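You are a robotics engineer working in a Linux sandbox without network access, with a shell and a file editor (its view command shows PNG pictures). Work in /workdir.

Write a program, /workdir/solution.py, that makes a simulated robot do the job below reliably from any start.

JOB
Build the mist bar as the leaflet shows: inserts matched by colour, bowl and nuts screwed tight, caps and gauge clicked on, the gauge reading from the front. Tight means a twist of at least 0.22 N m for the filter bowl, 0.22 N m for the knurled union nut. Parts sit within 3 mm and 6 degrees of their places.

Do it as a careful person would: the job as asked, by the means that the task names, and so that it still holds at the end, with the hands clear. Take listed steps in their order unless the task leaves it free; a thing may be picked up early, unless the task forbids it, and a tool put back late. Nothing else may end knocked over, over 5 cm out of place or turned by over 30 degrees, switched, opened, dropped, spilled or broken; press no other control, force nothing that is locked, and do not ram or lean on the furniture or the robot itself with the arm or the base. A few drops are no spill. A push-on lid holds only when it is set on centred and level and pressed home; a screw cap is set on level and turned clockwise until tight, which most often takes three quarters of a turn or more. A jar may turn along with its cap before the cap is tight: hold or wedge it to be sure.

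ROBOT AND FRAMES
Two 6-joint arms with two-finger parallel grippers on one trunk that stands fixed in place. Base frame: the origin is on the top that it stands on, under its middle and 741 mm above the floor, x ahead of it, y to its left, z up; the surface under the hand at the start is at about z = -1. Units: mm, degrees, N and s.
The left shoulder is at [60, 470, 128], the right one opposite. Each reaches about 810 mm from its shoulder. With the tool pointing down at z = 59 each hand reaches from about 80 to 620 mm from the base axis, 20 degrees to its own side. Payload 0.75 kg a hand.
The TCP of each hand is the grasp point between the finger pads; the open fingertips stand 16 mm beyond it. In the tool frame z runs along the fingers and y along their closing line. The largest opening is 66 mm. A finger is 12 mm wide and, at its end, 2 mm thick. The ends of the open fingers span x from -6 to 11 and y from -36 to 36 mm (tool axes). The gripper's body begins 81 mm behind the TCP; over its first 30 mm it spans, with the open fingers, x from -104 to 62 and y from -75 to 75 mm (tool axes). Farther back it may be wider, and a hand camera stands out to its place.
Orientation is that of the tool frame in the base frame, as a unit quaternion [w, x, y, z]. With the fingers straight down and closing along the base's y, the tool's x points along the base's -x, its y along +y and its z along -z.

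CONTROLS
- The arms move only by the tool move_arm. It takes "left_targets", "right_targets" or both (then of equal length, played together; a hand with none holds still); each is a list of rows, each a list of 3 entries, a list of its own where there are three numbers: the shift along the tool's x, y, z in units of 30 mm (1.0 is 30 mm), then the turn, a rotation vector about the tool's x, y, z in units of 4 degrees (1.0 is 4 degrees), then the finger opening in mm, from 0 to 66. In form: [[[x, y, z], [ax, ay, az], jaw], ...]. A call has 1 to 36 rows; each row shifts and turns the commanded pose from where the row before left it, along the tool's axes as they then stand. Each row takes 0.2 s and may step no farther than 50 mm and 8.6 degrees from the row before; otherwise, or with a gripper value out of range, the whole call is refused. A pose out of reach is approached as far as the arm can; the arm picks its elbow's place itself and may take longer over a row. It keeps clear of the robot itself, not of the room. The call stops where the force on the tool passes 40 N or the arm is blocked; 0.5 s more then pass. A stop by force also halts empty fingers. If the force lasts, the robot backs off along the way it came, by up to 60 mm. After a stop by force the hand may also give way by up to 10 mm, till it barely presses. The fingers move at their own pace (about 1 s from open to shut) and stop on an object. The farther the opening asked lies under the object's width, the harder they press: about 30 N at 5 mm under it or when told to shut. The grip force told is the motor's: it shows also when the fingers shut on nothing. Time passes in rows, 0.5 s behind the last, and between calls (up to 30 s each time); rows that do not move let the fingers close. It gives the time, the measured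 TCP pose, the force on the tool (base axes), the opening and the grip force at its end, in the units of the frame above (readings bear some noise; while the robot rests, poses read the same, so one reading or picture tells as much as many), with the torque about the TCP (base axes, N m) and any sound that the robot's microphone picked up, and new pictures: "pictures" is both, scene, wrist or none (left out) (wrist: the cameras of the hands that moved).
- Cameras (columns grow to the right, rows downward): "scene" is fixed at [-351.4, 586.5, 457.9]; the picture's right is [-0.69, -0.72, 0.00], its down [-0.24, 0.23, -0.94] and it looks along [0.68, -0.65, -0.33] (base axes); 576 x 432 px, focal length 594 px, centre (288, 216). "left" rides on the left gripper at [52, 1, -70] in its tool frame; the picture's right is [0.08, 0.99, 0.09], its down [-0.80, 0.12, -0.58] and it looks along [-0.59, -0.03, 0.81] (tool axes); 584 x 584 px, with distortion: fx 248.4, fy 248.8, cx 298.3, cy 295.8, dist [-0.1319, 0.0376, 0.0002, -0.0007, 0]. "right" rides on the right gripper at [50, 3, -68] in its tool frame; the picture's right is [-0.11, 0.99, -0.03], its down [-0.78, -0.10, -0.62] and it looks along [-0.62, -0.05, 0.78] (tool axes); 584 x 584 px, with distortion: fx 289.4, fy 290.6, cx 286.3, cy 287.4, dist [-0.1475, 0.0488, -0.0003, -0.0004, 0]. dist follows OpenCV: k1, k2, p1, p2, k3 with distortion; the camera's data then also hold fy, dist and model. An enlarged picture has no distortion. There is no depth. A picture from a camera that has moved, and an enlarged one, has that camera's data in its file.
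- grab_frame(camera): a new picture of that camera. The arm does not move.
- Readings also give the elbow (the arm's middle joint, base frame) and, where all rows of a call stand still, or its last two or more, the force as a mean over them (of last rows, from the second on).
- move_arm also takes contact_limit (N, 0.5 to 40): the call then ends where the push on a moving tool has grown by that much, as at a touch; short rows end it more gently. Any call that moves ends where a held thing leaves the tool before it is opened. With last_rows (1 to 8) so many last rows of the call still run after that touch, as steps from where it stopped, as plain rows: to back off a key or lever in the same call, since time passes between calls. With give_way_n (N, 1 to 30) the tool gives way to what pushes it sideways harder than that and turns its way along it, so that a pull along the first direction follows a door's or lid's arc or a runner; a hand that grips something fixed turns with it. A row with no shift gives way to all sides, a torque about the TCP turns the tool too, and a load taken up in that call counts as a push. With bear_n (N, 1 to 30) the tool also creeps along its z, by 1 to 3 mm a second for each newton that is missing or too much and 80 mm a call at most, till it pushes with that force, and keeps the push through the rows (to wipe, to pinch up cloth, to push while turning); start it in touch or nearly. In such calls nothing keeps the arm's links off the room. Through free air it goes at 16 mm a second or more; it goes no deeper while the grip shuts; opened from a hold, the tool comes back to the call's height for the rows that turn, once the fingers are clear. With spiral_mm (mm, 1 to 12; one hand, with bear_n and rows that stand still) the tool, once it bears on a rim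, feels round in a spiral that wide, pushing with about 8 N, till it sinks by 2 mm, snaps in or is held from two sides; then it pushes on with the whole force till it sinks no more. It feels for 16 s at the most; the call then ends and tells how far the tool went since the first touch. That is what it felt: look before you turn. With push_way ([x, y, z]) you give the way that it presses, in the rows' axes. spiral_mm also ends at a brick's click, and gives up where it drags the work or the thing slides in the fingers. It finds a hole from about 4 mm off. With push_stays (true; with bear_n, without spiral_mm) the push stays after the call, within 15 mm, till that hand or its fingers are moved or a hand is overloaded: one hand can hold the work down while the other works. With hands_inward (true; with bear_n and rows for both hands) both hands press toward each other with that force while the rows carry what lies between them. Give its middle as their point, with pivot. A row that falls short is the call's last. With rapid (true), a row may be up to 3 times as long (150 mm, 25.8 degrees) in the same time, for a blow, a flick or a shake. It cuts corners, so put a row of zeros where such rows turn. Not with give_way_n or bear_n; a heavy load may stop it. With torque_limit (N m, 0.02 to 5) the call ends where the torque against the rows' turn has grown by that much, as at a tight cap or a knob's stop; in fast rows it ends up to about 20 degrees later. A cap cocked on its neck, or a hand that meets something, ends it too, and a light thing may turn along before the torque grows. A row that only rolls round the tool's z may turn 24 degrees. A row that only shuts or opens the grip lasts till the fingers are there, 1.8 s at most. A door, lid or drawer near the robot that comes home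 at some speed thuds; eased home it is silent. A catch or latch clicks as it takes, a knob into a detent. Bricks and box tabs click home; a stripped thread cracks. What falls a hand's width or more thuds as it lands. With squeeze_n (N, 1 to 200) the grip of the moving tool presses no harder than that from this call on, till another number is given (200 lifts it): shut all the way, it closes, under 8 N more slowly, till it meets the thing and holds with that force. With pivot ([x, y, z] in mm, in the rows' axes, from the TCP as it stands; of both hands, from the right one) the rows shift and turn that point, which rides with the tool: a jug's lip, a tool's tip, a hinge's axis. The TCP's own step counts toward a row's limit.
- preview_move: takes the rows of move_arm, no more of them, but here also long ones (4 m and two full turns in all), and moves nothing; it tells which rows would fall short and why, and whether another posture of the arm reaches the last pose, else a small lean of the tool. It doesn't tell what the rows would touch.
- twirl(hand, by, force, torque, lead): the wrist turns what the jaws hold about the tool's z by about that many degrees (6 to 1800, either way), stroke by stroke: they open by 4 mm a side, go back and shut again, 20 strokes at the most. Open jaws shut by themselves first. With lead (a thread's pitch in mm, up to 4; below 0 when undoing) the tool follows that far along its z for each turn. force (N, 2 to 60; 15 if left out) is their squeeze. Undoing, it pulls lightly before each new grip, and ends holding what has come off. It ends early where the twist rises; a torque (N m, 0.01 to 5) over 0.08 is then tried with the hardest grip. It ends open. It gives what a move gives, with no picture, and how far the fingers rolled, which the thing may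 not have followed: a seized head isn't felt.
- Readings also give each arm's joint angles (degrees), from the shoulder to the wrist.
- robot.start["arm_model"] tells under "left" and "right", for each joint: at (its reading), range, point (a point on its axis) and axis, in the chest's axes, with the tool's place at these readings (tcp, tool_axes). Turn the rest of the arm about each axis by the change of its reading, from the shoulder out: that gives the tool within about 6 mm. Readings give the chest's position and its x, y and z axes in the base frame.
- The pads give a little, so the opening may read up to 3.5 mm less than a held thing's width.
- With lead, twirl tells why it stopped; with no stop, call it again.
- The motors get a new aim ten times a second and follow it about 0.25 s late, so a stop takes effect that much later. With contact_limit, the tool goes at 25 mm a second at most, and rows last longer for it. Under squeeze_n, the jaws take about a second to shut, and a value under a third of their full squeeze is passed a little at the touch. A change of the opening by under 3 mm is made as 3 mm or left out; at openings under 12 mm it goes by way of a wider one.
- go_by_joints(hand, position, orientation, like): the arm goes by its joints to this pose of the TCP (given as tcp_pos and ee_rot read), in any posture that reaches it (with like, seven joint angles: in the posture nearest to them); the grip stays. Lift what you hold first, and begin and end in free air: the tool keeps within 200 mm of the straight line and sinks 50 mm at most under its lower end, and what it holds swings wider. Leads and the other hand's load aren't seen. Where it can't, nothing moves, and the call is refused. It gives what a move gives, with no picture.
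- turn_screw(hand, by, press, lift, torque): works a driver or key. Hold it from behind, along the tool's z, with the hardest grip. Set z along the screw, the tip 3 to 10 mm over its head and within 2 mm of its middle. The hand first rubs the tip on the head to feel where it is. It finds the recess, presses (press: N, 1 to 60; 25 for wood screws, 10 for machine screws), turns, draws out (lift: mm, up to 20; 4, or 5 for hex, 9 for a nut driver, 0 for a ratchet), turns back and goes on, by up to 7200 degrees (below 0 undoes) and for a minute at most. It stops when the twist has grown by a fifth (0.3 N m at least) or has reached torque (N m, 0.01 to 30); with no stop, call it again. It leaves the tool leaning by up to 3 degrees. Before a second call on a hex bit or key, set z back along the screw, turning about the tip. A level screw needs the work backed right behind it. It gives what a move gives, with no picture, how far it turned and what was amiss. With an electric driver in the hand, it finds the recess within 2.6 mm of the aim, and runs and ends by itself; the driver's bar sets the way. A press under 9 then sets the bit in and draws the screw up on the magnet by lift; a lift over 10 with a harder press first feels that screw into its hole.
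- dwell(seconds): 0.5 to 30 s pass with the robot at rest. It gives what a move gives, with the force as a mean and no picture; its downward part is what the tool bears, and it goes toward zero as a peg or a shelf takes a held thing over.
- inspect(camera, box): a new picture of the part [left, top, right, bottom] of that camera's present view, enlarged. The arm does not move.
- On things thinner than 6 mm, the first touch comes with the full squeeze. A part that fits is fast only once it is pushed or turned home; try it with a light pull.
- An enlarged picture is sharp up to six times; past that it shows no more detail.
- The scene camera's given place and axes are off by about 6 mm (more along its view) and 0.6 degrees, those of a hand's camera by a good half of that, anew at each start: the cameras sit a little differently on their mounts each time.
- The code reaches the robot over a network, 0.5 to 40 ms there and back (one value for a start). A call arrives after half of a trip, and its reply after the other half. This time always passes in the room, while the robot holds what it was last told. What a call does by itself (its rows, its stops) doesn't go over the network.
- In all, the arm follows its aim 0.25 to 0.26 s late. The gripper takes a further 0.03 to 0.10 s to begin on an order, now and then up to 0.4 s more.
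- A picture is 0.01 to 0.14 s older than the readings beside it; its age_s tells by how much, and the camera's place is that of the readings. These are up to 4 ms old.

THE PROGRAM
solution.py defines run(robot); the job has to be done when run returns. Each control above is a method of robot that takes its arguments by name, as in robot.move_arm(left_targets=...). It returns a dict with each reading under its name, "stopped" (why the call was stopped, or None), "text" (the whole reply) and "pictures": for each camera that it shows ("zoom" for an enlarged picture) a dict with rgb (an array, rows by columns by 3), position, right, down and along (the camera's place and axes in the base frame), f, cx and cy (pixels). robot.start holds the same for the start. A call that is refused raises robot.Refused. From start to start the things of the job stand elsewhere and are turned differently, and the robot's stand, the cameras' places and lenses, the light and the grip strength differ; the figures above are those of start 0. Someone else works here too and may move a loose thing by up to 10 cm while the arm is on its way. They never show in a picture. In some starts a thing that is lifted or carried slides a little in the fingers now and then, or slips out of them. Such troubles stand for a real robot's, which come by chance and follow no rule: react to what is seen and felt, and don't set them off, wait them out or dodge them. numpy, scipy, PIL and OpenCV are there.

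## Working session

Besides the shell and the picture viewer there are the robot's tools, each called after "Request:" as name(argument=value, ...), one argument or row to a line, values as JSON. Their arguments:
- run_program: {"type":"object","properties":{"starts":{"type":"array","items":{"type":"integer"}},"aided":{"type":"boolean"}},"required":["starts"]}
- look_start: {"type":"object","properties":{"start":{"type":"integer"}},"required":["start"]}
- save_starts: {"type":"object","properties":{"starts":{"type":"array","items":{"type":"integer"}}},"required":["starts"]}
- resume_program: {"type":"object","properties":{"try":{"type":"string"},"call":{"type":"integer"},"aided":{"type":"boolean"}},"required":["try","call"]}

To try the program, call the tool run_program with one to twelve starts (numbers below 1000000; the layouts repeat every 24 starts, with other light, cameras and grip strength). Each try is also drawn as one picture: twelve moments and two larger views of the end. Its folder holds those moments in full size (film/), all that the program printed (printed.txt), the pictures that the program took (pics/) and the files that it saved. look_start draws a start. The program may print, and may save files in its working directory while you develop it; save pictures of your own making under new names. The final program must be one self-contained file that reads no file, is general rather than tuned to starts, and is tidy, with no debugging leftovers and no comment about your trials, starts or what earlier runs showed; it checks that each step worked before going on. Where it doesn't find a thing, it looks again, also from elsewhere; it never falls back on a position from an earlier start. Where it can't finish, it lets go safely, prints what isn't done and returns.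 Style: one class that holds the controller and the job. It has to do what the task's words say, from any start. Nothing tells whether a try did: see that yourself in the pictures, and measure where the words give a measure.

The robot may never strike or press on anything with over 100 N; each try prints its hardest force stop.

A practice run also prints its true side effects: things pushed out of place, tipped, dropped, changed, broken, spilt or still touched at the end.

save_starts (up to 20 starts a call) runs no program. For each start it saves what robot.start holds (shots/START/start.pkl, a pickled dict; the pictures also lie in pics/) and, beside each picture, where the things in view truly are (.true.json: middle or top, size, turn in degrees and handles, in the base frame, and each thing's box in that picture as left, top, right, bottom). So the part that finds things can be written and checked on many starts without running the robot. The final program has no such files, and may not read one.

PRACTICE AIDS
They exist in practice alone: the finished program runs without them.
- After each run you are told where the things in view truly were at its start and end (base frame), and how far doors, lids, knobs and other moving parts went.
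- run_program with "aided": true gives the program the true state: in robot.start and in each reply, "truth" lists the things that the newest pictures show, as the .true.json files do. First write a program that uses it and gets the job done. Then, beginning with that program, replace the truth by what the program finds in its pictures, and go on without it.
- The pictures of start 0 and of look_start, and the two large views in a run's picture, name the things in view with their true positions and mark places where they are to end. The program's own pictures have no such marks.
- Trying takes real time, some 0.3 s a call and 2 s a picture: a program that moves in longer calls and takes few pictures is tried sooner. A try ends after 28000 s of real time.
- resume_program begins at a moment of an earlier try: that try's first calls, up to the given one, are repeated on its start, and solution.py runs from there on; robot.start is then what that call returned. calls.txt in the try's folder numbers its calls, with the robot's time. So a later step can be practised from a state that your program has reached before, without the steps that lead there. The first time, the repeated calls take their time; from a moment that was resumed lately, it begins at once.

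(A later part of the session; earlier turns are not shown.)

```bash
cd /workdir && cat src/80_handle*
```

```text
    # ------------------------------------------------------------------ close looks

    def look(self, arm, things, margin):
        """An enlarged picture of things, with some room around them."""
        angles = np.arange(8) * np.pi / 4
        view = self.snap(arm, np.vstack([
            carried(thing.pose, circle(self.radius(thing) + margin, level, angles)) for thing in things
            for level in (SHAPES[thing.kind][0][1] * self.scale - margin, self.height(thing) + margin)]))
        if arm.load and arm.load is not things[0]:
            view.held = [Record(kind=arm.load.kind, pose=view.tool @ arm.grip)]
        return view

    def neighbours(self, thing):
        """What stands near enough to hide some of a thing."""
        return [other for other in self.placed()
                if other is not thing and np.linalg.norm(other.pose[:2, 3] - thing.pose[:2, 3]) < 80]

    @staticmethod
    def sure(part):
        """The score from which a part counts as seen on the bar or in the hand, where a dark nut shows poorly."""
        return SURE - (0.1 if part.kind == "nut" else 0.02)

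    def forget(self, part):
        """Forget a part's place, so that it is looked for again."""
        self.misses.append((part.kind, self.middle(part)))
        part.pose = None

    def lose(self, part, why):
        self.forget(part)
        raise RuntimeError(f"the {part.kind} {why}")

    def lose_load(self, arm):
        part, arm.load = arm.load, None
        part.pose = self.tool(arm) @ arm.grip
        self.lose(part, "slipped out of the fingers")

    def colours(self, view, thing, points):
        """The colours at those of a thing's points that a view shows, and which these are."""
        points = carried(thing.pose, points * self.scale)
        seen = self.in_sight(view, points, [thing])
        column, row = project(view, points[seen]).round().astype(int).T
        return view.rgb[row, column].astype(float), seen

    def read_needle(self, view, gauge):
        """Turn a gauge's pose so that its x runs along the red needle. Returns whether the needle shows."""
        angles, radii = np.arange(360) * DEG, np.linspace(5, 12, 15)
        colours, seen = self.colours(view, gauge, circle(radii, 38, angles[:, None]).reshape(-1, 3))
        redness = np.zeros(len(seen))
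        redness[seen] = colours[:, 0] - colours[:, 1]
        redness[seen] -= np.median(redness[seen]) if seen.any() else 0
        redness = redness.reshape(len(angles), -1).mean(1)
        if redness.max() < 12:
            return False
        weights = np.maximum(0, redness - redness.max() / 2) * (np.abs(wrapped(angles - angles[redness.argmax()])) < 0.4)
        gauge.pose = gauge.pose @ frame(about_z(np.angle(weights @ np.exp(1j * angles))))
        return True

    def locate(self, arm, part):
        """Measure a loose part from close by, trying it both ways round."""
        view = self.look(arm, [part], 14)
        flipped = Record(kind=part.kind, pose=part.pose @ frame(about_y(np.pi), UP * self.height(part)))
        if abs(part.pose[2, 2]) < 0.1:
            middle = frame(origin=self.middle(part))
            flipped.pose = middle @ frame(about_z(np.pi)) @ inverse(middle) @ part.pose
        freedom, hiding = self.resting_freedom(part, (5, 5, 2), 0.12), self.neighbours(part)
        score = self.fit([part], [view], freedom, (10, 4, 1.5), hiding)
        if part.kind not in ("seal", "screen"):
            rival = self.fit([flipped], [view], freedom, (10, 4, 1.5), hiding)
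            if rival > score + 0.03 * (part.pose[2, 2] > 0.9):
                part.pose, score = flipped.pose, rival
        if score < SURE:
            self.lose(part, "isn't where it was seen")
        if part.kind == "gauge":
            self.read_needle(view, part)

    def refit(self, part, view, trials, least):
        """Fit a part to a view in several trials, each a pose to start from, a freedom, a reach and a handicap by which
        it has to beat the others. The far-fetched ones are left out if an early one is good. Returns whether it shows."""
        best, hiding = least, self.neighbours(part)
        for pose, freedom, reach, handicap in trials:
            if handicap > 0.1 and best > least + 0.12:
                break
            guess = Record(kind=part.kind, pose=pose)
            worth = self.fit([guess], [view], freedom, (reach, min(reach, 3), 1.2), hiding) - handicap
            if worth > best:
                best, part.pose = worth, guess.pose
        if part.kind == "gauge":
            self.read_needle(view, part)
        return best > least

    def measure_grip(self, arm, doubt=0.15):
        """Measure how the held part sits between the fingers, where it may have slid or swung."""
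        part = arm.load
        part.pose = self.tool(arm) @ arm.grip
        view = self.look(arm, [part], 9)
        freedom = freedoms((1.5, 0.7, 1.5), (1.5 * DEG, 4 * DEG, 0), axes=view.tool)
        pinch = view.tool @ frame(origin=PINCH)
        trials = [(part.pose, size * freedom, max(1.2, 4 * size), handicap)
                  for size, handicap in ((doubt, 0), (1.2, 0.04), (3, 0.08))]
        trials += [(pinch @ frame(about_y(swung * DEG), UP * slid) @ inverse(pinch) @ part.pose, 2 * freedom, 8, 0.12)
                   for slid, swung in product((0, 7), (0, 20, -20, 45, -45))]
        if not self.refit(part, view, trials, self.sure(part)):
            if self.opening(arm) < max(1.5, self.width(part) - 6):
                self.lose_load(arm)
            raise RuntimeError(f"the {part.kind} can't be made out between the fingers")
        arm.grip = inverse(view.tool) @ part.pose

    def measure_neck(self, arm, neck, *more):
        """Measure a neck together with what is on it. Returns the view."""
        stack = [neck, *neck.parts, *more]
        view = self.look(arm, stack, 8)
        self.fit(stack, [view], freedoms((1.5, 1.5, 0.5)), (5, 3, 1.5))
        return view

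    def fit_on_neck(self, part, neck, view):
        """Whether a view shows a part on its neck: where it is expected, or else higher, lower or askew."""
        how, freedom = HANDLING[part.kind], freedoms((1.5, 1.5, 3), (5 * DEG, 5 * DEG, 0))
        levels = np.arange(how.tight or how.seat, how.meets[0] + 4, 7) * self.scale
        trials = [(part.pose, freedoms((0.7, 0.7, 2), (DEG, DEG, 0)), 6, 0), (part.pose, freedom, 8, 0.08)]
        trials += [(neck.pose @ frame(turn(tilt), UP * level), freedom, 8, 0.14)
                   for tilt in [0 * UP, *circle(16 * DEG, 0, np.arange(6) * np.pi / 3)] for level in levels]
        return self.refit(part, view, trials, self.sure(part))

    def is_over(self, part, thing, distance=20):
        return np.linalg.norm(self.middle(part)[:2] - thing.pose[:2, 3]) < distance

    def in_line(self, part, neck):
        """Whether a part stands upright on its neck's axis, at least as low as where it meets it."""
        return (self.is_over(part, neck, 3) and part.pose[2, 2] > np.cos(6 * DEG)
                and self.level(part, neck) < HANDLING[part.kind].meets[-1] + 3)

    def at_level(self, neck, level):
        return shifted(neck.pose, UP * level * self.scale)

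    def level(self, part, neck):
        """The height of a part's foot over the bench, at nominal size."""
        return (part.pose[2, 3] - neck.pose[2, 3]) / self.scale

    def measure_thread(self, part, neck, view):
        """Put a threaded part at the level where it suits a view best as one body with its neck."""
        def score(level):
            pair = [Record(kind=neck.kind, pose=neck.pose), Record(kind=part.kind, pose=self.at_level(neck, level))]
            return self.fit(pair, [view], freedoms((1.5, 1.5, 0.5)), (4, 1.5), neck.parts)

        levels = np.arange(HANDLING[part.kind].tight - 3, HANDLING[part.kind].seat + 7)
        scores = np.array([score(level) for level in levels])
        part.pose = self.at_level(neck, np.average(levels, weights=np.maximum(0, scores - scores.max() + 0.04)))

    def measure_fitted(self, arm, part, neck):
        """See that a part stands on its neck, and measure its level there."""
        how = HANDLING[part.kind]
        self.set_jaw(arm, 2 * self.radius(part) + 16)
        view = self.look(arm, [part], 14)
        if not self.fit_on_neck(part, neck, view):
            self.lose(part, "isn't on its seat")
        if how.tight and self.is_over(part, neck, 6) and self.level(part, neck) < how.seat + 7:
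            self.measure_thread(part, neck, view)
        if not self.in_line(part, neck):
            raise RuntimeError(f"the {part.kind} sits askew")
        return self.level(part, neck)

    # ------------------------------------------------------------------ handling

    def press(self, arm, goal, force, depth=np.inf, beyond=3.0):
        """Lower the tool to a pose or a little beyond it, pushing harder as it meets resistance: gently at first,
        and with up to a force over the last part of the way. A click ends it. Returns the way left."""
        q = self.motors_for(arm, goal)
        give = arm_jacobian(arm.shoulder, q, goal[:3, 3])[2] / STIFFNESS
        downward = (self.motors_for(arm, shifted(goal, -3 * UP)) - q) / (0.08 * DEG)
        band = self.friction(arm, q)
        lead = np.clip(np.clip(arm.aim - self.joints(arm), -band, band) + band * downward, -band, band)
        push, stalls, left = 0.0, 0, self.tool(arm)[2, 3] - goal[2, 3]
        for _ in range(40):
            lead += 0.4 * (self.motors_for(arm, shifted(goal, UP * left)) - self.joints(arm))
            aim = self.motors_for(arm, shifted(goal, UP * (left - np.clip(left + 1, 0, 3)))) + lead - give * push
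            stopped = self.play(arm, [(arm.aim + aim) / 2, aim], free=False)
            before, left = left, self.tool(arm)[2, 3] - goal[2, 3]
            stalls = stalls + 1 if before - left < 0.8 else 0
            most = force if left < depth else min(force, GENTLE)
            held_up = stalls >= 2 and (self.push_on(arm) > most + 4 or push > most + 10)
            if stopped or self.clicked or held_up or left < -beyond or self.push_on(arm) > 36:
                break
            push += (3 if most <= GENTLE else 4.5) if stalls else -min(push, 2.0) * (before - left > 4)
        self.play(arm, np.linspace(arm.aim, self.joints(arm), 3), free=False)
        return left

    def reach_down(self, arm, tool, rise):
        """Come down onto a tool pose from some way above it."""
        self.glide(arm, self.backed(tool, rise))
        self.settle(arm, self.backed(tool, rise), across=1.5, along=4)
        self.glide(arm, tool, 7)
        self.settle(arm, tool, PINCH, across=0.8, along=1.0, tries=5)
        miss = carried(self.tool(arm), PINCH) - carried(tool, PINCH)
        if miss[2] > 3 or np.linalg.norm(miss) > 5:
            raise RuntimeError("the fingers are held up on their way down")

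    def close_on(self, arm, part):
        arm.jaw = 0.0
        self.play(arm, [arm.aim], free=False, squeeze_n=HANDLING[part.kind].squeeze)
        if not self.holds(arm, part):
            self.lose(part, "isn't felt between the fingers")

    def let_go(self, arm, rise):
        """Open the fingers a little and lift them off what they held."""
        if arm.load:
            arm.load.pose, arm.load = self.tool(arm) @ arm.grip, None
        if arm.jaw == 0:
            self.set_jaw(arm, max(14.0, self.opening(arm) + 9))
        self.rise(arm, rise)

    def rise(self, arm, distance):
        """Lift the tool, as far as the arm reaches."""
        tool = self.tool(arm)
        path = self.line(arm, tool, self.backed(tool, distance), 8) if distance > 3 else []
        self.follow(arm, [q for q in path if self.in_range(q, -4 * DEG)])

    def lift_load(self, arm):
        """Lift the held part off the bench, and off whatever it is threaded on."""
        part = arm.load
        part.pose = self.tool(arm) @ arm.grip
        tops = [thing.pose[2, 3] + self.height(thing) for thing in self.placed() if self.is_over(part, thing)]
        self.rise(arm, max([45] + [top + 12 - part.pose[2, 3] for top in tops]))

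    def approach(self, part, neck):
        """Bring a hand over a loose part and locate it from there. Returns the move that is to be made with it."""
        for _ in range(4):
            move, before = self.plan_move(part, neck), part.pose
            move.arm.jaw = min(66.0, self.width(part) + 30)
            self.travel(move.arm, self.backed(before @ inverse(move.grip), 55))
            self.locate(move.arm, part)
            change = inverse(before) @ part.pose
            if np.linalg.norm(change[:3, 3]) < 6 and np.linalg.norm(turn_of(change)) < 8 * DEG:
                return move
        raise RuntimeError(f"the {part.kind} doesn't keep still")

    def pick(self, part, move):
        arm, tool = move.arm, part.pose @ inverse(move.grip)
        jaws = np.minimum(66, self.width(part) + np.array([9] if part.kind == "seal" else [22, 14, 8]))
        q, obstacles = self.motors_for(arm, tool), self.obstacles(but=part)
        rooms = np.array([self.clearance(arm, q, jaw, obstacles) for jaw in jaws])
        self.set_jaw(arm, jaws[np.argmax(rooms >= min(2.0, rooms.max()))])
        self.reach_down(arm, tool, 12 if part.kind in ("seal", "insert") else 24)
        self.close_on(arm, part)
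        self.clicked = part.stuck = False
        arm.load, arm.grip = part, inverse(self.tool(arm)) @ part.pose
        arm.grip[1, 3] = move.grip[1, 3]
        self.lift_load(arm)
        self.measure_grip(arm, doubt=1)

    def carrying(self, arm, goal):
        """The tool pose that brings the held part to a pose."""
        return goal @ inverse(arm.grip)

    def set_down(self, arm, goal, measured=True):
        """Put the held part down on the bench."""
        self.travel(arm, shifted(self.carrying(arm, goal), 35 * UP))
        if measured:
            self.measure_grip(arm)
        tool = self.carrying(arm, goal)
        hover = shifted(tool, (6 if measured else 20) * UP)
        self.glide(arm, hover, 8)
        self.settle(arm, hover, arm.grip[:3, 3], across=2, along=2)
        self.press(arm, tool, GENTLE)
        self.let_go(arm, 50)

    def over_neck(self, arm, neck, goal, level):
        """The tool pose that holds the part's foot at a nominal height on the axis of what stands on a neck."""
        guide = next((part for part in neck.parts if part.kind == "riser" and level > 90), neck).pose
        height = neck.pose[2, 3] + level * self.scale
        return self.carrying(arm, frame(goal[:3, :3], np.r_[carried(guide, UP * (height - guide[2, 3]))[:2], height]))

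    def sight_neck(self, arm, neck, goal):
        """Measure a neck with the load swung aside from over it, and then line the load up with it."""
        def room(pose):
            return self.clearance(arm, self.reachable(arm, pose), self.opening(arm), obstacles, loaded=True)

        top = max(self.level(thing, neck) + self.height(thing) / self.scale for thing in [neck] + neck.parts)
        obstacles, wrist = self.obstacles(), frame(origin=-WRIST_TO_TCP * UP)
        swings = [wrist @ frame(about_y(-angle * DEG)) @ inverse(wrist) for angle in (8, 7, 6)]
        hovers = [self.over_neck(arm, neck, goal, top + lift) for lift in range(20, 110, 10)]
        hover = next((pose for pose in hovers if room(pose @ swings[0]) >= min(8, room(hovers[0]))), hovers[-1])
        for swing in swings:
            self.travel(arm, hover @ swing)
            before, view = neck.pose, self.measure_neck(arm, neck)
            if np.linalg.norm((neck.pose - before)[:2, 3]) < 1.2:
                break
        for part in [part for part in neck.parts if part.kind in ("screen", "insert", "riser")][-1:]:
            freedom = freedoms((0.6, 0.6, 0.3), (DEG, DEG, 0))
            if self.fit([part], [view], freedom, (3, 1.2), self.neighbours(part)) < SURE - 0.08:
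                raise RuntimeError(f"the {part.kind} doesn't show on its neck")
        self.measure_grip(arm)
        if angle_between(self.carrying(arm, goal)[:3, 2], hover[:3, 2]) > 12 * DEG:
            raise RuntimeError(f"the {arm.load.kind} has swung between the fingers")
        self.travel(arm, self.over_neck(arm, neck, goal, top + 13))
        self.settle(arm, self.over_neck(arm, neck, goal, top + 11), arm.grip[:3, 3], across=1.5, along=4)

    def pass_onto(self, arm, neck, goal, meet):
        """Lower the held part over the edge that it meets at some height, feeling around if it catches there.
        From the last such edge it goes on to where it is let go."""
        part = arm.load
        how = HANDLING[part.kind]
        end = RELEASE.get(part.kind, how.seat) if meet == how.meets[-1] else meet - 7
        force, beyond = (how.push, 3.0) if end == how.seat else (GENTLE, -1.0)
        for tries, nudge in enumerate(NUDGES):
            if meet == how.meets[0] and tries in (0, 2):
                self.sight_neck(arm, neck, goal)
            hover = shifted(self.over_neck(arm, neck, goal, meet + 4), nudge)
            self.glide(arm, hover, 6)
            if meet == how.meets[0] or tries:
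                self.measure_grip(arm)
            hover = shifted(self.over_neck(arm, neck, goal, meet + 3.5), nudge)
            self.settle(arm, hover, arm.grip[:3, 3], across=0.45, along=2)
            low = shifted(self.over_neck(arm, neck, goal, end), nudge)
            left = self.press(arm, low, force, meet - end - 3, beyond)
            if self.clicked or left < max(3.0, meet - end - 4) or part.kind == "seal":
                return
        raise RuntimeError(f"the {part.kind} catches on its way down")

    def press_home(self, arm, part, seat, force):
        """Press on a part's top with the fingertips."""
        how, rotation = HANDLING[part.kind], self.tool(arm)[:3, :3]
        top = seat[:3, 3] + UP * self.height(part)
        tool = frame(rotation, top - rotation @ FINGERTIPS)
        above = shifted(tool, UP * (max(0.0, part.pose[2, 3] - seat[2, 3]) + 5))
        self.glide(arm, shifted(above, 8 * UP), 8)
        self.set_jaw(arm, max(3.0, how.pad * self.scale))
        self.glide(arm, above, 5)
        self.settle(arm, above, FINGERTIPS, across=0.6)
        part.pose[2, 3] = seat[2, 3] + max(0.0, self.press(arm, tool, force))
        self.rise(arm, 30)

    def mount(self, arm, neck, goal):
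        """Set the held part on its neck, push it down and let go of it."""
        part = arm.load
        how, slides = HANDLING[part.kind], part.kind == "nut"
        for meet in how.meets:
            self.pass_onto(arm, neck, goal, meet)
        self.let_go(arm, self.height(part) - how.pinch + (3 if slides else 18))
        if slides or self.level(part, neck) < how.seat:
            part.pose[:3, 3] = self.seat_of(part, neck)[:3, 3]

    def send_home(self, arm, part, neck):
        """Look at a part on its neck, and press on it, harder each time, till it is down on its seat or has clicked."""
        how = HANDLING[part.kind]
        for force in (24, 27, 30, 32, None) if how.push > 8 else (10, 14, 18, None):
            proud = self.measure_fitted(arm, part, neck) - how.seat
            if self.clicked or proud < (3.8 if how.tight else 2.0) and not (part.kind in CLICKING and force):
                return
            if force:
                self.press_home(arm, part, self.seat_of(part, neck), force)
        part.stuck = True
        raise RuntimeError(f"the {part.kind} doesn't go home")

    def twist_on(self, arm, part):
        """The torque about its axis with which a part resists a clockwise turn."""
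        lever = (self.tool(arm)[:3, 3] - part.pose[:3, 3]) / 1000
        return self.reading[arm.name + "_wrist_torque"][2] + np.cross(lever, self.reading[arm.name + "_force"])[2]

    def holds(self, arm, part):
        return max(1.5, self.width(part) - 4.5) < self.opening(arm) < self.width(part) + 2.5

    def tighten(self, arm, part, drag):
        """Turn on in small steps till the twist is well beyond tight. Returns the highest twist felt beyond the drag."""
        start, lead = self.tool(arm), arm.aim - self.joints(arm)
        pivot, twist, angle, turned, step = frame(origin=part.pose[:3, 3]), 0.0, 0.0, 0.0, 1.2 * DEG
        while self.holds(arm, part):
            twist = max(twist, self.twist_on(arm, part) - drag)
            if twist > 1.7 * TIGHT_TORQUE or angle > (12 if twist < 0.5 * TIGHT_TORQUE else 45) * DEG:
                break
            angle += step
            q = self.motors_for(arm, pivot @ frame(about_z(-angle)) @ inverse(pivot) @ start)
            if not self.in_range(q, -4 * DEG) or self.play(arm, [q + lead] * 3, free=False):
                break
            before, turned = turned, -turn_of(self.tool(arm) @ inverse(start))[2]
            step = np.clip(0.6 * DEG + turned - before, 0.7 * DEG, 3 * DEG)
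        return twist

    def screw(self, arm, part, neck):
        """Turn a part that rests on its thread clockwise, stroke by stroke and slowly toward the end, till it is tight."""
        def holding(spin, sunk=0.0):
            return shifted(part.pose, -UP * sunk) @ inverse(self.grip_on(part, tilt, spin))

        how = HANDLING[part.kind]
        level = np.clip(self.level(part, neck), how.tight, how.seat)
        part.pose = self.at_level(neck, level)
        top = max(thing.pose[2, 3] + self.height(thing) for thing in neck.parts + [part]) + 32
        self.rise(arm, top - self.tool(arm)[2, 3])
        arm, tilt, (first, last) = self.plan_strokes(part, arm)
        arm.jaw, twist, drags = self.width(part) + 8, 0.0, [0.05]
        self.travel(arm, self.raised(holding(first), top))
        self.reach_down(arm, holding(first), 24)
        for _ in range(int(12 * np.pi / (first - last)) + 3):
            self.close_on(arm, part)
            before, spins = self.tool(arm), np.arange(last, first, (7 if level > how.tight + 2 else 3.5) * DEG)[::-1]
            stroke = [self.motors_for(arm, holding(spin, (first - spin) / (2 * np.pi) * PITCH)) for spin in spins]
            if self.follow(arm, stroke, free=False, torque_limit=0.2) or self.twist_on(arm, part) > np.median(drags) + 0.15:
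                twist = self.tighten(arm, part, np.median(drags))
            else:
                drags.append(self.twist_on(arm, part))
            turned = (0.3 - turn_of(self.tool(arm) @ inverse(before))[2]) % (2 * np.pi) - 0.3
            level = max(how.tight, level - turned / (2 * np.pi) * PITCH)
            part.pose = self.at_level(neck, level)
            self.set_jaw(arm, self.width(part) + 8)
            if twist > 1.5 * TIGHT_TORQUE:
                break
            if np.linalg.norm((carried(self.tool(arm), PINCH) - carried(holding(first - turned), PINCH))[:2]) > 5:
                raise RuntimeError(f"the fingers slid off the {part.kind}")
            self.follow(arm, [self.motors_for(arm, holding(spin)) for spin in np.arange(first, first - turned, -7 * DEG)[::-1]])
            self.settle(arm, holding(first), PINCH, across=0.8, along=1.0, tries=4)
        self.rise(arm, 28)
        proud = min(level + 1, self.measure_fitted(arm, part, neck)) - how.tight
        self.rise(arm, top - self.tool(arm)[2, 3])
        if twist < 1.5 * TIGHT_TORQUE or proud > 2.5:
            raise RuntimeError(f"the {part.kind} didn't screw down tight")
```

```bash
cd /workdir && cat src/90_job* && cat dev.py && cat tools/res.sh tools/ed.py exp/stub.py
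```

```text
    # ------------------------------------------------------------------ the job

    def steps_left(self):
        """The leaflet's steps that are still to be done, in its order: each a kind of part and its neck."""
        filter_neck, socket, *ports = self.necks
        steps = [(kind, filter_neck) for kind in ("seal", "screen", "bowl")]
        steps += [(kind, port) for kind in ("insert", "riser", "nut", "cap") for port in ports] + [("gauge", socket)]
        return [(kind, neck) for kind, neck in steps if all(part.kind != kind for part in neck.parts)]

    def parts_for(self, kind, neck):
        """The loose parts of a kind that may go on a neck; an insert has to match the colour of its ring."""
        return [part for part in self.parts
                if part.kind == kind and part.neck is None and (kind != "insert" or part.tone == neck.tone)]

    def choose_part(self, kind, neck):
        """That one of like parts which leaves the least to be handed over."""
        necks = [other for needed, other in self.steps_left() if needed == kind]

        def strain(part, neck):
            reach = min(max(np.linalg.norm(thing.pose[:2, 3] - arm.shoulder[:2]) for thing in (part, neck))
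                        for arm in self.arms.values())
            way = np.linalg.norm(part.pose[:2, 3] - neck.pose[:2, 3])
            return np.clip(reach, 520, 640) + 0.01 * way - 500 * (way < 15)

        return min(permutations(self.parts_for(kind, neck)), key=lambda order: sum(map(strain, order, necks)))[0]

    def do_step(self, kind, neck):
        self.search(kind)
        part = self.choose_part(kind, neck)
        for _ in range(5):
            move = self.approach(part, neck)
            if self.in_line(part, neck) and not part.stuck:
                break
            self.pick(part, move)
            if move.last:
                self.mount(move.arm, neck, move.goal)
                break
            self.set_down(move.arm, move.goal)
        else:
            raise RuntimeError(f"the {kind} can't be brought into a good grip")
        self.send_home(move.arm, part, neck)
        if HANDLING[kind].tight:
            self.screw(move.arm, part, neck)
        part.neck = neck
        neck.parts.append(part)

    def put_aside(self, arm):
        """Set the held part down on a bare spot, in the resting pose that is nearest to how it hangs."""
        part = arm.load
        self.lift_load(arm)
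        part.pose = self.tool(arm) @ arm.grip
        x, y, _ = axis = part.pose[:3, 2]
        tilt = min(np.array(RESTS[part.kind]) * DEG, key=lambda tilt: abs(tilt - angle_between(axis, UP)))
        spin = frame((about_z(np.arctan2(y, x)) @ about_y(angle_between(axis, UP))).T @ part.pose[:3, :3])
        goals = [self.resting(part.kind, part.tone, tilt, yaw, spot).pose @ spin
                 for spot in self.free_spots(part) for yaw in SPINS[::3]]
        obstacles = self.obstacles()
        goal = min(goals, key=lambda goal: self.awkwardness(arm, self.carrying(arm, goal), self.width(part) + 9, 30, obstacles))
        self.set_down(arm, goal, measured=False)

    def free_hands(self):
        """Put down what is held, and lift the hands off the work."""
        for arm in self.arms.values():
            if arm.load:
                self.put_aside(arm)
            elif self.tool(arm)[2, 3] < 170:
                self.let_go(arm, 60)

    def shows_on(self, part, neck):
        """Whether a part shows on a neck, from one of three sides."""
        for sway in (0, 20, -20):
            arm = self.point_at(self.middle(part), 120, 0, sway)
            if self.fit_on_neck(part, neck, self.measure_neck(arm, neck, part)):
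                return True
        return False

    def check_neck(self, kind, neck):
        """See what is on a neck: the part that was to go there, or else those before it. What isn't there is forgotten."""
        fitted = neck.parts
        strays = [part for part in self.parts_for(kind, neck) if part.pose is None or self.is_over(part, neck)]
        for count, part in list(enumerate(fitted + strays[:1]))[::-1]:
            neck.parts, part.neck = fitted[:count], None
            part.pose = self.seat_of(part, neck) if part.pose is None else part.pose
            if self.shows_on(part, neck):
                if count < len(fitted) and self.in_line(part, neck):
                    neck.parts, part.neck = fitted[:count + 1], neck
                return
            self.forget(part)

    def recover(self, kind, neck):
        """Make a fresh start after a setback."""
        near = any(np.linalg.norm((self.tool(arm) - neck.pose)[:2, 3]) < 60 for arm in self.arms.values())
        self.free_hands()
        if near:
            self.check_neck(kind, neck)

    def assemble(self):
        """Work through the steps, and take one up again after a setback unless it has had too many."""
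        setbacks, troubled = Counter(), None
        while self.steps_left():
            kind, neck = troubled or self.steps_left()[0]
            try:
                (self.recover if troubled else self.do_step)(kind, neck)
                troubled = None
            except Exception as setback:
                print("Setback:", setback)
                troubled = kind, neck
                setbacks[kind, id(neck)] += 4 if isinstance(setback, LookupError) else 1
                if setbacks[kind, id(neck)] > 7:
                    raise

    def withdraw(self):
        """Let go of everything and take the hands away from the work."""
        for _ in range(3):
            try:
                self.free_hands()
                for arm in sorted(self.arms.values(), key=lambda arm: self.tool(arm)[2, 3]):
                    self.park(arm)
                return
            except Exception as setback:
                print("Setback:", setback)

    def build(self):
        try:
            self.survey()
            self.assemble()
            print("The mist bar is built.")
        except Exception as trouble:
            left = [kind for kind, _ in self.steps_left()] if self.necks else list(TONES)
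            print(f"Given up: {trouble}. Not fitted: {', '.join(left)}.")
        self.withdraw()


def run(robot):
    MistBarBuilder(robot).build()
"""development wrapper: logging, state saving, offline replay"""
import os
os.environ['OPENBLAS_NUM_THREADS']='1'; os.environ['OMP_NUM_THREADS']='1'
import pickle, time, glob, json, sys
from mist import *
np.set_printoptions(precision=2,suppress=True,linewidth=200)
_out=[None]
def P(*a):
    if _out[0] is None: _out[0]=open('out.txt','w')
    print(*a,file=_out[0]); _out[0].flush()
class Logged:
    def __init__(s,robot):
        s._r=robot; s.start=robot.start; s.Refused=robot.Refused; s.f=open('log.pkl','wb'); s.n=0; s.rec('start',{},robot.start)
    def rec(s,name,kw,r):
        d={k:v for k,v in r.items() if k!='pictures'}
        d['pictures']={c:{k:v for k,v in p.items() if k!='rgb'} for c,p in r.get('pictures',{}).items()}
        pickle.dump((s.n,name,kw,d),s.f); s.f.flush()
    def __getattr__(s,name):
        def f(**kw):
            s.n+=1
            try: r=getattr(s._r,name)(**kw)
            except s.Refused as e:
                s.rec(name,kw,{'refused':str(e)}); raise
            s.rec(name,kw,r); return r
        return f
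def readlog(run):
    L=[];f=open(run+'/log.pkl','rb')
    while True:
        try: L.append(pickle.load(f))
        except Exception: break
    cnt={}
    for n,name,kw,r in L:
        for c,p in r.get('pictures',{}).items():
            if c not in cnt: cnt[c]=iter(sorted(glob.glob(f'{run}/pics/*_{c}.png'),key=lambda x:int(os.path.basename(x).split('_')[0])))
            p['file']=next(cnt[c],None)
    return L
class Diverged(BaseException): pass
class Replay:
    class Refused(Exception): pass
    def __init__(s,run,strict=False):
        s.L=readlog(run); s.n=0; s.start=s.load(s.L[0][3]); s.strict=strict
    def load(s,r):
        r=dict(r); r['pictures']={c:dict(p,rgb=cv2.imread(p['file'])[:,:,::-1]) for c,p in r['pictures'].items()}; return r
    def __getattr__(s,name):
        def f(**kw):
            s.n+=1
            if s.n>=len(s.L) or s.L[s.n][1]!=name: raise Diverged(s.n)
            if 'refused' in s.L[s.n][3]: raise s.Refused(s.L[s.n][3]['refused'])
            return s.load(s.L[s.n][3])
        return f
def fits(run):
    run='/workdir/runs/'+run; f={n:r['pictures']['zoom']['file'] for n,_,_,r in readlog(run) if 'zoom' in r.get('pictures',{})}; h=open(run+'/fits/all.pkl','rb')
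    while True:
        try: r=pickle.load(h)
        except EOFError: return
        r.load=lambda r=r:setattr(r.view,'rgb',np.ascontiguousarray(cv2.imread(f[r.n])[:,:,::-1])) or r.view; yield r
def truth(start):
    T={}
    for c in('scene','left','right'):
        for t in json.load(open(f'/workdir/shots/{start%24}/pics/000_{c}.true.json'))['things']: T[t['name'],tuple(t['centre'])]=t
    return list(T.values())
def save_state(b,path,views=False):
    d={k:v for k,v in b.__dict__.items() if k not in('robot','reading') and not callable(v)}
    if not views: d['survey_views']=[]; d['matches']={}
    pickle.dump(d,open(path,'wb'))
def load_state(b,path): b.__dict__.update(pickle.load(open(path,'rb')))
def extra(r): return {k:v for k,v in r.items() if not k.startswith(('left_','right_','chest','left joints','right joints')) and k not in('text','pictures','truth','clock') and v is not None}
def resumed(robot,state,cls=None):
    b=(cls or MistBarBuilder).__new__(cls or MistBarBuilder); b.robot=Logged(robot); b.dice=np.random.default_rng(0).standard_normal((2000,7)); load_state(b,state)
    b.call('dwell',seconds=0.5)
    return b
def cube(c,r): return np.array(c)+np.array([[1,0,0],[-1,0,0],[0,1,0],[0,-1,0],[0,0,1],[0,0,-1]])*r*1.2
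def F(v,d=1): return ','.join(f'{x:.{d}f}' for x in np.ravel(v))
class Traced(MistBarBuilder):
    def p(s,*a): P(s.robot.n,*a)
    def fit(s,things,views,freedom,reaches=(6.,2.),hiding=()):
        who=sys._getframe(1).f_code.co_name; t=things[0]; m=s.middle(t); ax=t.pose[:3,2].copy()
        sc=super().fit(things,views,freedom,reaches,hiding)
        s.last_scores.append(sc)
        if who not in('take_stock','find_bar','weigh','refit'): s.report(who,things,views,hiding,m,ax,sc)
        return sc
    last_scores=[]
    def refit(s,t,view,trials,*a):
        who=sys._getframe(1).f_code.co_name.replace('fit_on_neck','fitted'); m=s.middle(t); ax=t.pose[:3,2].copy(); Traced.last_scores=[]
        ok=super().refit(t,view,trials,*a); L=s.last_scores; k=int(np.argmax([a-b[3] for a,b in zip(L,trials)]))
        s.report(who,[t],[view],s.neighbours(t),m,ax,L[k],f'#{k} [{F(L[:3],2)}'+(f' {max(L[3:]):.2f}' if L[3:] else '')+']'+('' if ok else ' NO')); return ok
    def report(s,who,things,views,hiding,m,ax,sc,more=''):
            t=things[0]
            v=views[-1]; R=v.tool[:3,:3]
            s.p(' ',who.replace('measure_',''),t.kind,f'{sc:.2f} d',F((s.middle(t)-m)@R),'r',F(np.cross(ax,t.pose[:3,2])@R[:,:2]/DEG),'at',F(t.pose[:3,3]),more)
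            sys.path.insert(0,'/workdir/tools'); from draw import draw
            os.makedirs('fits',exist_ok=True); k=0
            while os.path.exists(f'fits/{s.robot.n}_{k}.jpg'): k+=1
            cv2.imwrite(f'fits/{s.robot.n}_{k}.jpg',draw(s,v,things,hiding,size=300,margin=1.5))
            lite=lambda T:[Record(kind=t.kind,pose=t.pose.copy(),tone=getattr(t,'tone',None)) for t in T]
            pickle.dump(Record(n=s.robot.n,who=who,scale=s.scale,score=sc,things=lite(things),hiding=lite(hiding),view=Record(**{a:b for a,b in vars(v).items() if a in('pose','tool','jaw','focal','centre','held')})),open('fits/all.pkl','ab'))
    def call(s,control,**kw):
        r=super().call(control,**kw)
        if r.get('stopped') or r.get('heard'): s.p('  !',str(r.get('stopped'))[:90],r.get('heard'))
        if s.trail is not None: s.trail.append(s.watch())
        return r
    trail=None
    def press(s,arm,goal,*a):
        s.watch=lambda:f'{s.tool(arm)[2,3]-goal[2,3]:.1f}/{s.push_on(arm):.0f}'; s.trail=[s.watch()]
        try: return super().press(arm,goal,*a)
        finally: s.p('  press',' '.join(s.trail),'xy',F(s.tool(arm)[:2,3]-goal[:2,3])); s.trail=None
    def tighten(s,arm,part,*a):
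        q=s.joints(arm)[5]; s.watch=lambda:f'{(s.joints(arm)[5]-q)/DEG:.0f}/{s.twist_on(arm,part):.2f}'; s.trail=[s.watch()]
        try: return super().tighten(arm,part,*a)
        finally: s.p('  tighten',' '.join(s.trail),'o',s.opening(arm)); s.trail=None
    def settle(s,arm,goal,point=(0,0,0),**kw):
        ok=super().settle(arm,goal,point,**kw)
        if not ok: s.p('  unsettled',sys._getframe(1).f_code.co_name,F(carried(s.tool(arm),point)-carried(goal,point)),F(turn_of(s.tool(arm)@inverse(goal))/DEG),'F',F(s.reading[arm.name+'_force'],0))
        return ok
    def close_on(s,arm,part,*a):
        try: return super().close_on(arm,part,*a)
        finally:
            if sys._getframe(1).f_code.co_name=='pick': s.p('  shut',f'{s.opening(arm)-s.width(part):.1f}',s.reading[arm.name+'_gripper_force'])
    def plan_move(s,part,neck):
        t=time.process_time(); m=super().plan_move(part,neck)
        s.p('  plan',m.arm.name,f'{wrapped(np.arctan2(m.grip[0,2],m.grip[2,2])-np.pi)/DEG:.0f}','' if m.last else F(m.goal[:3,3],0),f'{time.process_time()-t:.0f}s'); return m
    def read_needle(s,view,g):
        a=g.pose[:3,0].copy(); ok=super().read_needle(view,g); s.p('  needle',ok,f'{np.cross(a,g.pose[:3,0])[2]/DEG:.1f} off {np.cross(s.seat_of(g,s.necks[1])[:3,0],g.pose[:3,0])[2]/DEG:.1f}'); return ok
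    def plan_strokes(s,*a):
        r=super().plan_strokes(*a); s.p('  strokes',r[0].name,r[1],F(r[2]/DEG,0)); return r
    def take_stock(s,views):
        parts=s.parts; miss=[p for p in parts if p.pose is None]; super().take_stock(views)
        s.p('stock',len(miss),'missing',[p.kind for p in parts if p.pose is None],[f'{p.kind} {F(s.middle(p),0)} t{np.arccos(p.pose[2,2].clip(-1,1))/DEG:.0f}' for p in miss if p.pose is not None and (len(miss)<16 or p.pose[2,2]<.9)])
    def survey(s):
        super().survey(); s.p('survey scale',f'{s.scale:.3f} table {s.table:.1f} necks',F(s.necks[0].pose[:3,3]),F(s.necks[4].pose[:3,3]),[k.tone for k in s.necks[2:]],f'{time.time()-s.t0:.0f}s')
    def do_step(s,kind,neck):
        save_state(s,f's{s.robot.n}.pkl'); s.p('STEP',kind,[k is neck for k in s.necks].index(True),f'{time.time()-s.t0:.0f}s')
        try: return super().do_step(kind,neck)
        except Exception as e:
            s.p('SETBACK',repr(e)); s.fails+=1
            if type(e) not in(RuntimeError,LookupError): P(0,'TRACE',__import__('traceback').format_exc()[-700:].replace('\n',' | ')); raise Halt()
            if s.fails>s.patience: raise Halt()
            raise
    def recover(s,kind,neck):
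        save_state(s,f's{s.robot.n}.pkl')
        try: super().recover(kind,neck); s.p('recovered',[p.kind for p in neck.parts])
        except Exception as e:
            s.p('SETBACK',repr(e),'in recover'); s.fails+=1
            if type(e) not in(RuntimeError,LookupError): P(0,'TRACE',__import__('traceback').format_exc()[-700:].replace('\n',' | ')); raise Halt()
            if s.fails>s.patience: raise Halt()
            raise
class Halt(BaseException): pass
def revive(robot,run,call):
    b=Traced.__new__(Traced); b.robot=Logged(robot); b.reading=robot.start; b.t0=time.time(); b.patience=99; b.fails=0
    load_state(b,f'/workdir/runs/{run}/s{call}.pkl'); b.robot.n=call; b.survey=lambda:None; b.clicked=False
    if 'clock' not in b.reading: b.call('dwell',seconds=0.5)
    return b
def near_truth(b,arm,place,r=40):
    T=b.robot.grab_frame(camera=arm.name).get('truth'); T=T if isinstance(T,list) else sum(T.values(),[])
    return ' '.join(f"{t['name'].split()[-1]}:{F(t['centre'],0)}" for t in T if 'centre' in t and np.linalg.norm(np.array(t['centre'][:2])-place[:2])<r)
def go(robot,resume=None,patience=99,prep=None):
    b=revive(robot,*resume) if resume else Traced(Logged(robot))
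    b.t0=time.time(); b.patience=patience; b.fails=0
    if prep: prep(b)
    try: b.build()
    except Halt: pass
    finally: b.p('END',len(b.steps_left()) if b.necks else '-',f'{time.time()-b.t0:.0f}s clock',b.reading['clock']); save_state(b,'end.pkl')
#!/bin/sh
# res.sh RUN CALL [patience] : solution.py that resumes;  res.sh : plain stub
cd /workdir
if [ -z "$1" ]; then cp exp/stub.py solution.py; else
printf "import sys; sys.path.insert(0,'/workdir')\nfrom dev import *\ndef run(robot): go(robot,('$1',$2),patience=${3:-4})\n" > solution.py; fi
import subprocess,atexit; atexit.register(lambda:subprocess.run('/workdir/build.sh'))
def sub(p,*prs):
    p='/workdir/'+p if '/' in p or p.endswith('.py') else __import__('glob').glob(f'/workdir/src/{p}*')[0]; s=open(p).read()
    for a,b in prs:
        assert a in s,(p,a); s=s.replace(a,b)
    open(p,'w').write(s)
def method(name,text):
    import glob,re
    for p in glob.glob('/workdir/src/*.py'):
        s=open(p).read(); m=re.search(r'(    @staticmethod\n)?    def '+name+r'\(.*?(?=\n    def |\n    @|\n    # ---|\n\ndef |\Z)',s,re.S)
        if m: open(p,'w').write(s[:m.start()]+text.strip('\n')+'\n'+s[m.end():]); return
    raise KeyError(name)
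import sys; sys.path.insert(0,'/workdir')
from dev import *
def run(robot): go(robot,patience=4)
```

```bash
cd /workdir && grep -n -E "STEP|SETBACK|tighten|strokes|!" runs/043_start28/out.txt | sed -n 1,200p | cut -c1-330; cat tools/calls.py
```

```text
5:65 STEP seal 0 113s
17:113 STEP screen 0 157s
27:164 STEP bowl 0 203s
57:202   strokes left 0 160,-80
58:208   ! stopped in row 30 (left hand): the torque grew by the amount asked; the commanded pose is  None
59:215   tighten 0/-0.07 0/0.07 1/0.09 3/0.09 5/0.05 7/0.06 10/0.08 13/0.07 o 45.2
60:223   ! stopped in row 11 (left hand): the torque grew by the amount asked; the commanded pose is  None
61:230   tighten 0/0.02 0/0.02 1/0.03 2/0.04 5/0.04 7/0.04 10/0.10 13/0.05 o 46.8
62:247   ! stopped in row 16 (left hand): the torque grew by the amount asked; the commanded pose is  None
63:252   tighten 0/-0.39 0/-0.10 0/0.04 0/0.25 0/0.36 0/0.61 o 45.6
82:257 STEP insert 2 321s
93:287 STEP insert 3 347s
104:319 STEP insert 4 373s
115:352 STEP riser 2 399s
127:395 STEP riser 3 436s
139:426 STEP riser 4 469s
152:464 STEP nut 2 503s
181:509   strokes right 0 290,70
183:537   ! stopped in row 12 (right hand): the torque grew by the amount asked; the commanded pose is None
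184:544   tighten 0/-0.00 1/-0.03 2/-0.02 3/0.11 5/0.10 8/0.07 11/0.16 14/0.11 o 32.0
185:559   ! stopped in row 31 (right hand): the force on the tool passed its limit at 48 N (the readin None
186:559   tighten 0/0.15 o 8.6
187:560 SETBACK RuntimeError('the fingers slid off the nut')
191:563 STEP nut 2 684s
212:569   strokes left 0 40,-40
213:575   tighten 0/0.42 1/0.48 o 32.0
231:580 STEP nut 3 717s
260:628   strokes right 0 310,70
262:656   ! stopped in row 7 (right hand): the force on the tool passed its limit at 60 N (the reading None
263:656   tighten 0/0.06 o 5.5
264:657 SETBACK RuntimeError('the fingers slid off the nut')
268:660 STEP nut 3 875s
289:665   strokes right 0 290,70
290:670   ! stopped in row 32 (right hand): the force on the tool passed its limit at 55 N (the readin None
291:670   tighten 0/0.06 o 5.1
292:671 SETBACK RuntimeError('the fingers slid off the nut')
296:674 STEP nut 3 905s
317:679   strokes right 0 290,70
318:688   ! stopped in row 30 (right hand): the force on the tool passed its limit at 52 N (the readin None
319:688   tighten 0/0.29 o 7.4
320:689 SETBACK RuntimeError('the fingers slid off the nut')
324:692 STEP nut 3 938s
345:697   strokes right 0 290,70
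346:702   ! stopped in row 26 (right hand): the torque grew by the amount asked; the commanded pose is None
347:702   tighten 0/0.29 o 9.0
348:703 SETBACK RuntimeError('the fingers slid off the nut')
"""calls.py run a-b : true tool pose per call"""
import sys; sys.path.insert(0,'/workdir')
from dev import *
run='/workdir/runs/'+sys.argv[1]; lo,hi=map(int,sys.argv[2].split('-'))
L=readlog(run); b=MistBarBuilder.__new__(MistBarBuilder); load_state(b,run+'/end.pkl')
for n,name,kw,r in L:
    if lo<=n<=hi and 'clock' in r and name=='move_arm':
        h='left' if 'left_targets' in kw else 'right'; a=b.arms[h]; b.reading=r; T=b.tool(a); rows=kw[h+'_targets']
        print(n,h[0],len(rows),'cmd',F(T[:3,:3]@np.sum([x[0] for x in rows],0)*30),'jaw',round(rows[-1][2],1),'| tip',F(carried(T,(3,0,12))),'lean',F(T[:2,2]/DEG),'F',F(r[h+'_force'],0),'o',r[h+'_opening'],r[h+'_gripper_force'],r.get('heard') or '',(r.get('stopped') or '')[:60])
```

```bash
cd /workdir && for r in 043_start25 043_start27 043_start38 043_start26; do echo == $r; grep -n -E "STEP (nut|bowl|cap)|SETBACK|tighten|strokes|!" runs/$r/out.txt | cut -c1-220 | grep -v "snap" | cut -d: -f2-; done
```

```text
== 043_start25
187 STEP bowl 0 244s
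189 SETBACK RuntimeError("the bowl isn't where it was seen")
190 STEP bowl 0 257s
253   strokes right 0 70,-170
266   ! stopped in row 11 (right hand): the torque grew by the amount asked; the commanded pose is None
273   tighten 0/-0.08 0/-0.00 1/0.04 2/0.05 4/0.06 6/0.04 9/0.09 12/0.07 o 44.8
278   ! stopped in row 36 (right hand): the torque grew by the amount asked; the commanded pose is None
285   tighten 0/-0.07 0/0.10 1/0.05 2/0.04 4/0.07 7/0.06 9/0.08 12/0.05 o 44.8
293   ! stopped in row 7 (right hand): the torque grew by the amount asked; the commanded pose is  None
300   tighten 0/-0.04 0/0.06 1/0.02 3/0.08 5/0.12 8/0.11 11/0.06 14/0.04 o 44.8
323   ! stopped in row 31 (right hand): the torque grew by the amount asked; the commanded pose is None
329   tighten 0/-0.04 0/0.05 1/0.10 2/0.20 3/0.18 4/0.43 6/0.53 o 44.8
551 STEP nut 2 650s
597   strokes right 10 10,-90
671   ! stopped in row 22 (right hand): the torque grew by the amount asked; the commanded pose is None
678   tighten 0/-0.11 0/0.13 1/0.26 1/0.24 3/0.27 5/0.32 7/0.39 10/0.52 o 31.6
683 STEP nut 3 861s
724   strokes left 0 230,140
778   ! stopped in row 27 (left hand): the torque grew by the amount asked; the commanded pose is  None
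785   tighten 0/-0.10 0/0.03 1/0.06 2/0.12 4/0.07 7/0.04 9/0.03 12/0.04 o 32.8
808   ! stopped in row 27 (left hand): the torque grew by the amount asked; the commanded pose is  None
815   tighten 0/-0.04 0/0.05 1/0.03 2/0.07 4/0.07 7/0.04 10/0.08 13/0.04 o 32.0
820   tighten 0/0.58 o 31.4
825 STEP nut 4 1084s
868   strokes left 0 10,-110
892   ! stopped in row 7 (left hand): the torque grew by the amount asked; the commanded pose is n None
899   tighten 0/-0.06 0/0.10 1/0.05 2/0.06 4/0.10 7/0.07 10/0.05 13/0.11 o 32.5
916   ! stopped in row 22 (left hand): the torque grew by the amount asked; the commanded pose is  None
923   tighten 0/-0.04 0/0.05 2/0.04 3/0.08 5/0.10 8/0.05 11/0.10 14/0.07 o 32.6
936   ! stopped in row 13 (left hand): the torque grew by the amount asked; the commanded pose is  None
943   tighten 0/-0.05 1/0.07 2/0.08 3/0.07 5/0.09 8/0.05 11/0.07 14/0.09 o 31.9
950   ! stopped in row 21 (left hand): the torque grew by the amount asked; the commanded pose is  None
957   tighten 0/-0.03 1/0.13 2/0.07 3/0.06 5/0.02 8/0.06 11/0.09 14/0.11 o 31.7
964   tighten 0/0.36 o 27.8
975   ! stopped in row 29 (left hand): the force on the tool passed its limit at 60 N (the reading None
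975   tighten 0/-0.06 o 6.8
976 SETBACK RuntimeError('the fingers slid off the nut')
979 STEP nut 4 1369s
984   strokes left 0 230,140
989   tighten 0/0.76 o 31.4
994 STEP cap 2 1401s
1043 STEP cap 3 1463s
1045 SETBACK RuntimeError("the cap isn't where it was seen")
1046 STEP cap 3 1476s
1058 SETBACK RuntimeError("the cap isn't where it was seen")
1059 STEP cap 3 1497s
1123 STEP cap 4 1571s
== 043_start27
80   ! stopped in row 9 (left hand): the held thing left the tool; the commanded pose is now the  None
80 SETBACK RuntimeError('the seal slipped out of the fingers')
175 STEP bowl 0 223s
177 SETBACK RuntimeError("the bowl isn't where it was seen")
178 STEP bowl 0 237s
260   strokes left 0 130,-110
296   ! stopped in row 3 (left hand): the torque grew by the amount asked; the commanded pose is n None
302   tighten 0/-0.44 -0/-0.11 -0/0.03 -0/0.20 -0/0.35 0/0.47 0/0.60 o 43.9
534 STEP nut 2 644s
587   strokes right 0 290,70
614   ! stopped in row 24 (right hand): the torque grew by the amount asked; the commanded pose is None
621   tighten 0/-0.14 -0/0.12 0/0.14 1/0.26 2/0.31 3/0.39 6/0.37 8/0.48 o 32.0
626 STEP nut 3 809s
676   strokes right 0 220,130
725   ! stopped in row 5 (right hand): the torque grew by the amount asked; the commanded pose is  None
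732   tighten 0/-0.09 0/0.02 1/0.08 3/0.06 4/0.03 7/0.04 10/0.08 13/0.10 o 32.0
761   ! stopped in row 4 (right hand): the torque grew by the amount asked; the commanded pose is  None
777   tighten 0/-0.26 -0/-0.00 -0/0.09 0/0.18 1/0.28 2/0.32 4/0.28 7/0.29 10/0.30 13/0.26 16/0.19 19/0.20 23/0.01 25/0.14 27/0.31 30/0.40 33/0.46 o 30.9
782 STEP nut 4 1065s
824   strokes right 0 110,-30
875   tighten 0/0.38 1/0.33 3/0.37 6/0.47 o 30.7
880 STEP cap 2 1245s
922 STEP cap 3 1296s
955 STEP cap 4 1337s
== 043_start38
145 STEP bowl 0 183s
182   strokes left 0 160,-80
206   ! stopped in row 9 (left hand): the torque grew by the amount asked; the commanded pose is n None
213   tighten 0/-0.09 0/0.09 1/0.07 2/0.05 4/0.05 7/0.07 10/0.09 13/0.06 o 43.8
227   ! stopped in row 10 (left hand): the torque grew by the amount asked; the commanded pose is  None
234   tighten 0/-0.05 1/0.07 2/0.07 3/0.07 5/0.10 8/0.10 11/0.08 14/0.13 o 44.8
239   ! stopped in row 34 (left hand): the torque grew by the amount asked; the commanded pose is  None
243   tighten 0/-0.21 -0/0.06 0/0.23 0/0.32 0/0.55 o 43.8
295 SETBACK RuntimeError("the insert isn't felt between the fingers")
352 SETBACK RuntimeError("the insert isn't felt between the fingers")
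496 STEP nut 2 554s
547   strokes right 0 290,70
582   ! stopped in row 16 (right hand): the torque grew by the amount asked; the commanded pose is None
590   tighten 0/-0.07 0/0.09 0/0.22 1/0.25 3/0.34 4/0.38 7/0.39 9/0.42 12/0.50 o 30.4
595 STEP nut 3 730s
642   strokes right 0 220,140
679   ! stopped in row 5 (right hand): the torque grew by the amount asked; the commanded pose is  None
686   tighten 0/-0.14 0/0.05 1/0.07 2/0.10 5/0.07 7/0.00 10/0.04 13/0.03 o 30.4
702   ! stopped in row 3 (right hand): the torque grew by the amount asked; the commanded pose is  None
709   tighten 0/-0.12 0/0.03 1/0.09 2/0.13 4/0.04 6/0.09 9/0.10 12/0.12 o 30.4
724   ! stopped in row 4 (right hand): the torque grew by the amount asked; the commanded pose is  None
731   tighten 0/-0.17 0/0.05 1/0.06 2/0.01 4/0.06 6/0.05 9/0.05 12/0.07 o 30.4
743   ! stopped in row 5 (right hand): the torque grew by the amount asked; the commanded pose is  None
750   tighten 0/-0.14 0/0.04 1/0.06 2/0.06 4/0.04 6/0.07 9/0.13 12/0.12 o 31.8
764   tighten 0/0.45 o 30.4
769 STEP nut 4 992s
819   strokes right 0 230,140
859   ! stopped in row 6 (right hand): the torque grew by the amount asked; the commanded pose is  None
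866   tighten 0/-0.06 1/0.07 1/0.11 3/0.08 5/0.07 8/0.10 11/0.06 14/0.11 o 31.1
886   ! stopped in row 5 (right hand): the torque grew by the amount asked; the commanded pose is  None
893   tighten 0/-0.05 0/0.07 1/0.08 3/0.11 5/0.11 8/0.13 11/0.08 14/0.07 o 31.8
907   tighten 0/0.29 2/0.23 3/0.23 6/0.22 8/0.35 11/0.33 14/0.45 o 30.8
912 STEP cap 2 1227s
971 STEP cap 3 1296s
1019 STEP cap 4 1357s
== 043_start26
157 STEP bowl 0 207s
196   strokes left 0 150,-90
202   ! stopped in row 10 (left hand): the torque grew by the amount asked; the commanded pose is  None
209   tighten 0/-0.06 0/0.05 1/0.08 3/0.04 5/0.09 7/0.07 10/0.04 13/0.08 o 40.0
225   ! stopped in row 6 (left hand): the torque grew by the amount asked; the commanded pose is n None
232   tighten 0/-0.06 0/0.02 1/0.04 2/0.04 4/0.02 7/0.08 9/0.13 12/0.13 o 40.3
244   ! stopped in row 11 (left hand): the torque grew by the amount asked; the commanded pose is  None
250   tighten 0/-0.06 1/0.06 2/0.04 4/0.07 6/0.03 8/0.05 11/0.08 o 40.3
257   ! stopped in row 4 (left hand): the torque grew by the amount asked; the commanded pose is n None
263   tighten 0/-0.58 -0/-0.20 -0/-0.08 -0/0.02 -0/0.28 0/0.36 0/0.64 o 40.3
466 STEP nut 2 550s
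514   strokes right 0 230,130
526   ! stopped in row 5 (right hand): the torque grew by the amount asked; the commanded pose is  None
533   tighten 0/-0.10 0/0.07 1/0.03 2/0.05 5/0.05 7/0.05 10/0.09 13/0.12 o 27.8
577   tighten 0/0.70 o 28.1
582 STEP nut 3 726s
631   strokes right 0 220,140
661   ! stopped in row 6 (right hand): the torque grew by the amount asked; the commanded pose is  None
668   tighten 0/-0.09 0/0.12 1/0.08 3/0.08 5/0.08 8/0.08 11/0.11 14/0.09 o 28.1
690   ! stopped in row 6 (right hand): the torque grew by the amount asked; the commanded pose is  None
697   tighten 0/-0.06 0/0.06 1/0.09 2/0.07 5/0.11 7/0.11 10/0.09 13/0.08 o 29.2
710   ! stopped in row 5 (right hand): the torque grew by the amount asked; the commanded pose is  None
717   tighten 0/-0.06 1/-0.03 2/0.12 3/0.12 5/0.13 8/0.08 11/0.11 14/0.11 o 28.9
731   tighten 0/0.31 2/0.26 4/0.23 7/0.17 9/0.33 12/0.32 15/0.39 17/0.52 o 28.1
736 STEP nut 4 962s
780   strokes right 0 220,140
798   ! stopped in row 6 (right hand): the torque grew by the amount asked; the commanded pose is  None
804   tighten 0/-0.03 0/0.10 1/0.11 3/0.05 5/0.12 8/0.08 11/0.07 o 28.1
825   ! stopped in row 6 (right hand): the torque grew by the amount asked; the commanded pose is  None
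832   tighten 0/-0.08 0/0.12 1/0.12 3/0.09 5/0.10 7/0.07 11/0.06 13/0.09 o 28.9
837   ! stopped in row 3 (right hand): the torque grew by the amount asked; the commanded pose is  None
844   tighten 0/-0.09 0/0.07 1/0.07 3/0.11 5/0.08 8/0.11 11/0.06 14/0.10 o 28.1
863   ! stopped in row 21 (right hand): the torque grew by the amount asked; the commanded pose is None
869   tighten 0/-0.30 -0/0.01 -0/0.17 -0/0.26 0/0.33 1/0.41 3/0.46 o 28.5
874 STEP cap 2 1180s
874 SETBACK RuntimeError('no hand can take the cap where it is')
875 STEP cap 2 1210s
875 SETBACK RuntimeError('no hand can take the cap where it is')
875 STEP cap 2 1230s
875 SETBACK RuntimeError('no hand can take the cap where it is')
875 STEP cap 2 1250s
875 SETBACK RuntimeError('no hand can take the cap where it is')
875 STEP cap 2 1271s
875 SETBACK RuntimeError('no hand can take the cap where it is')
```

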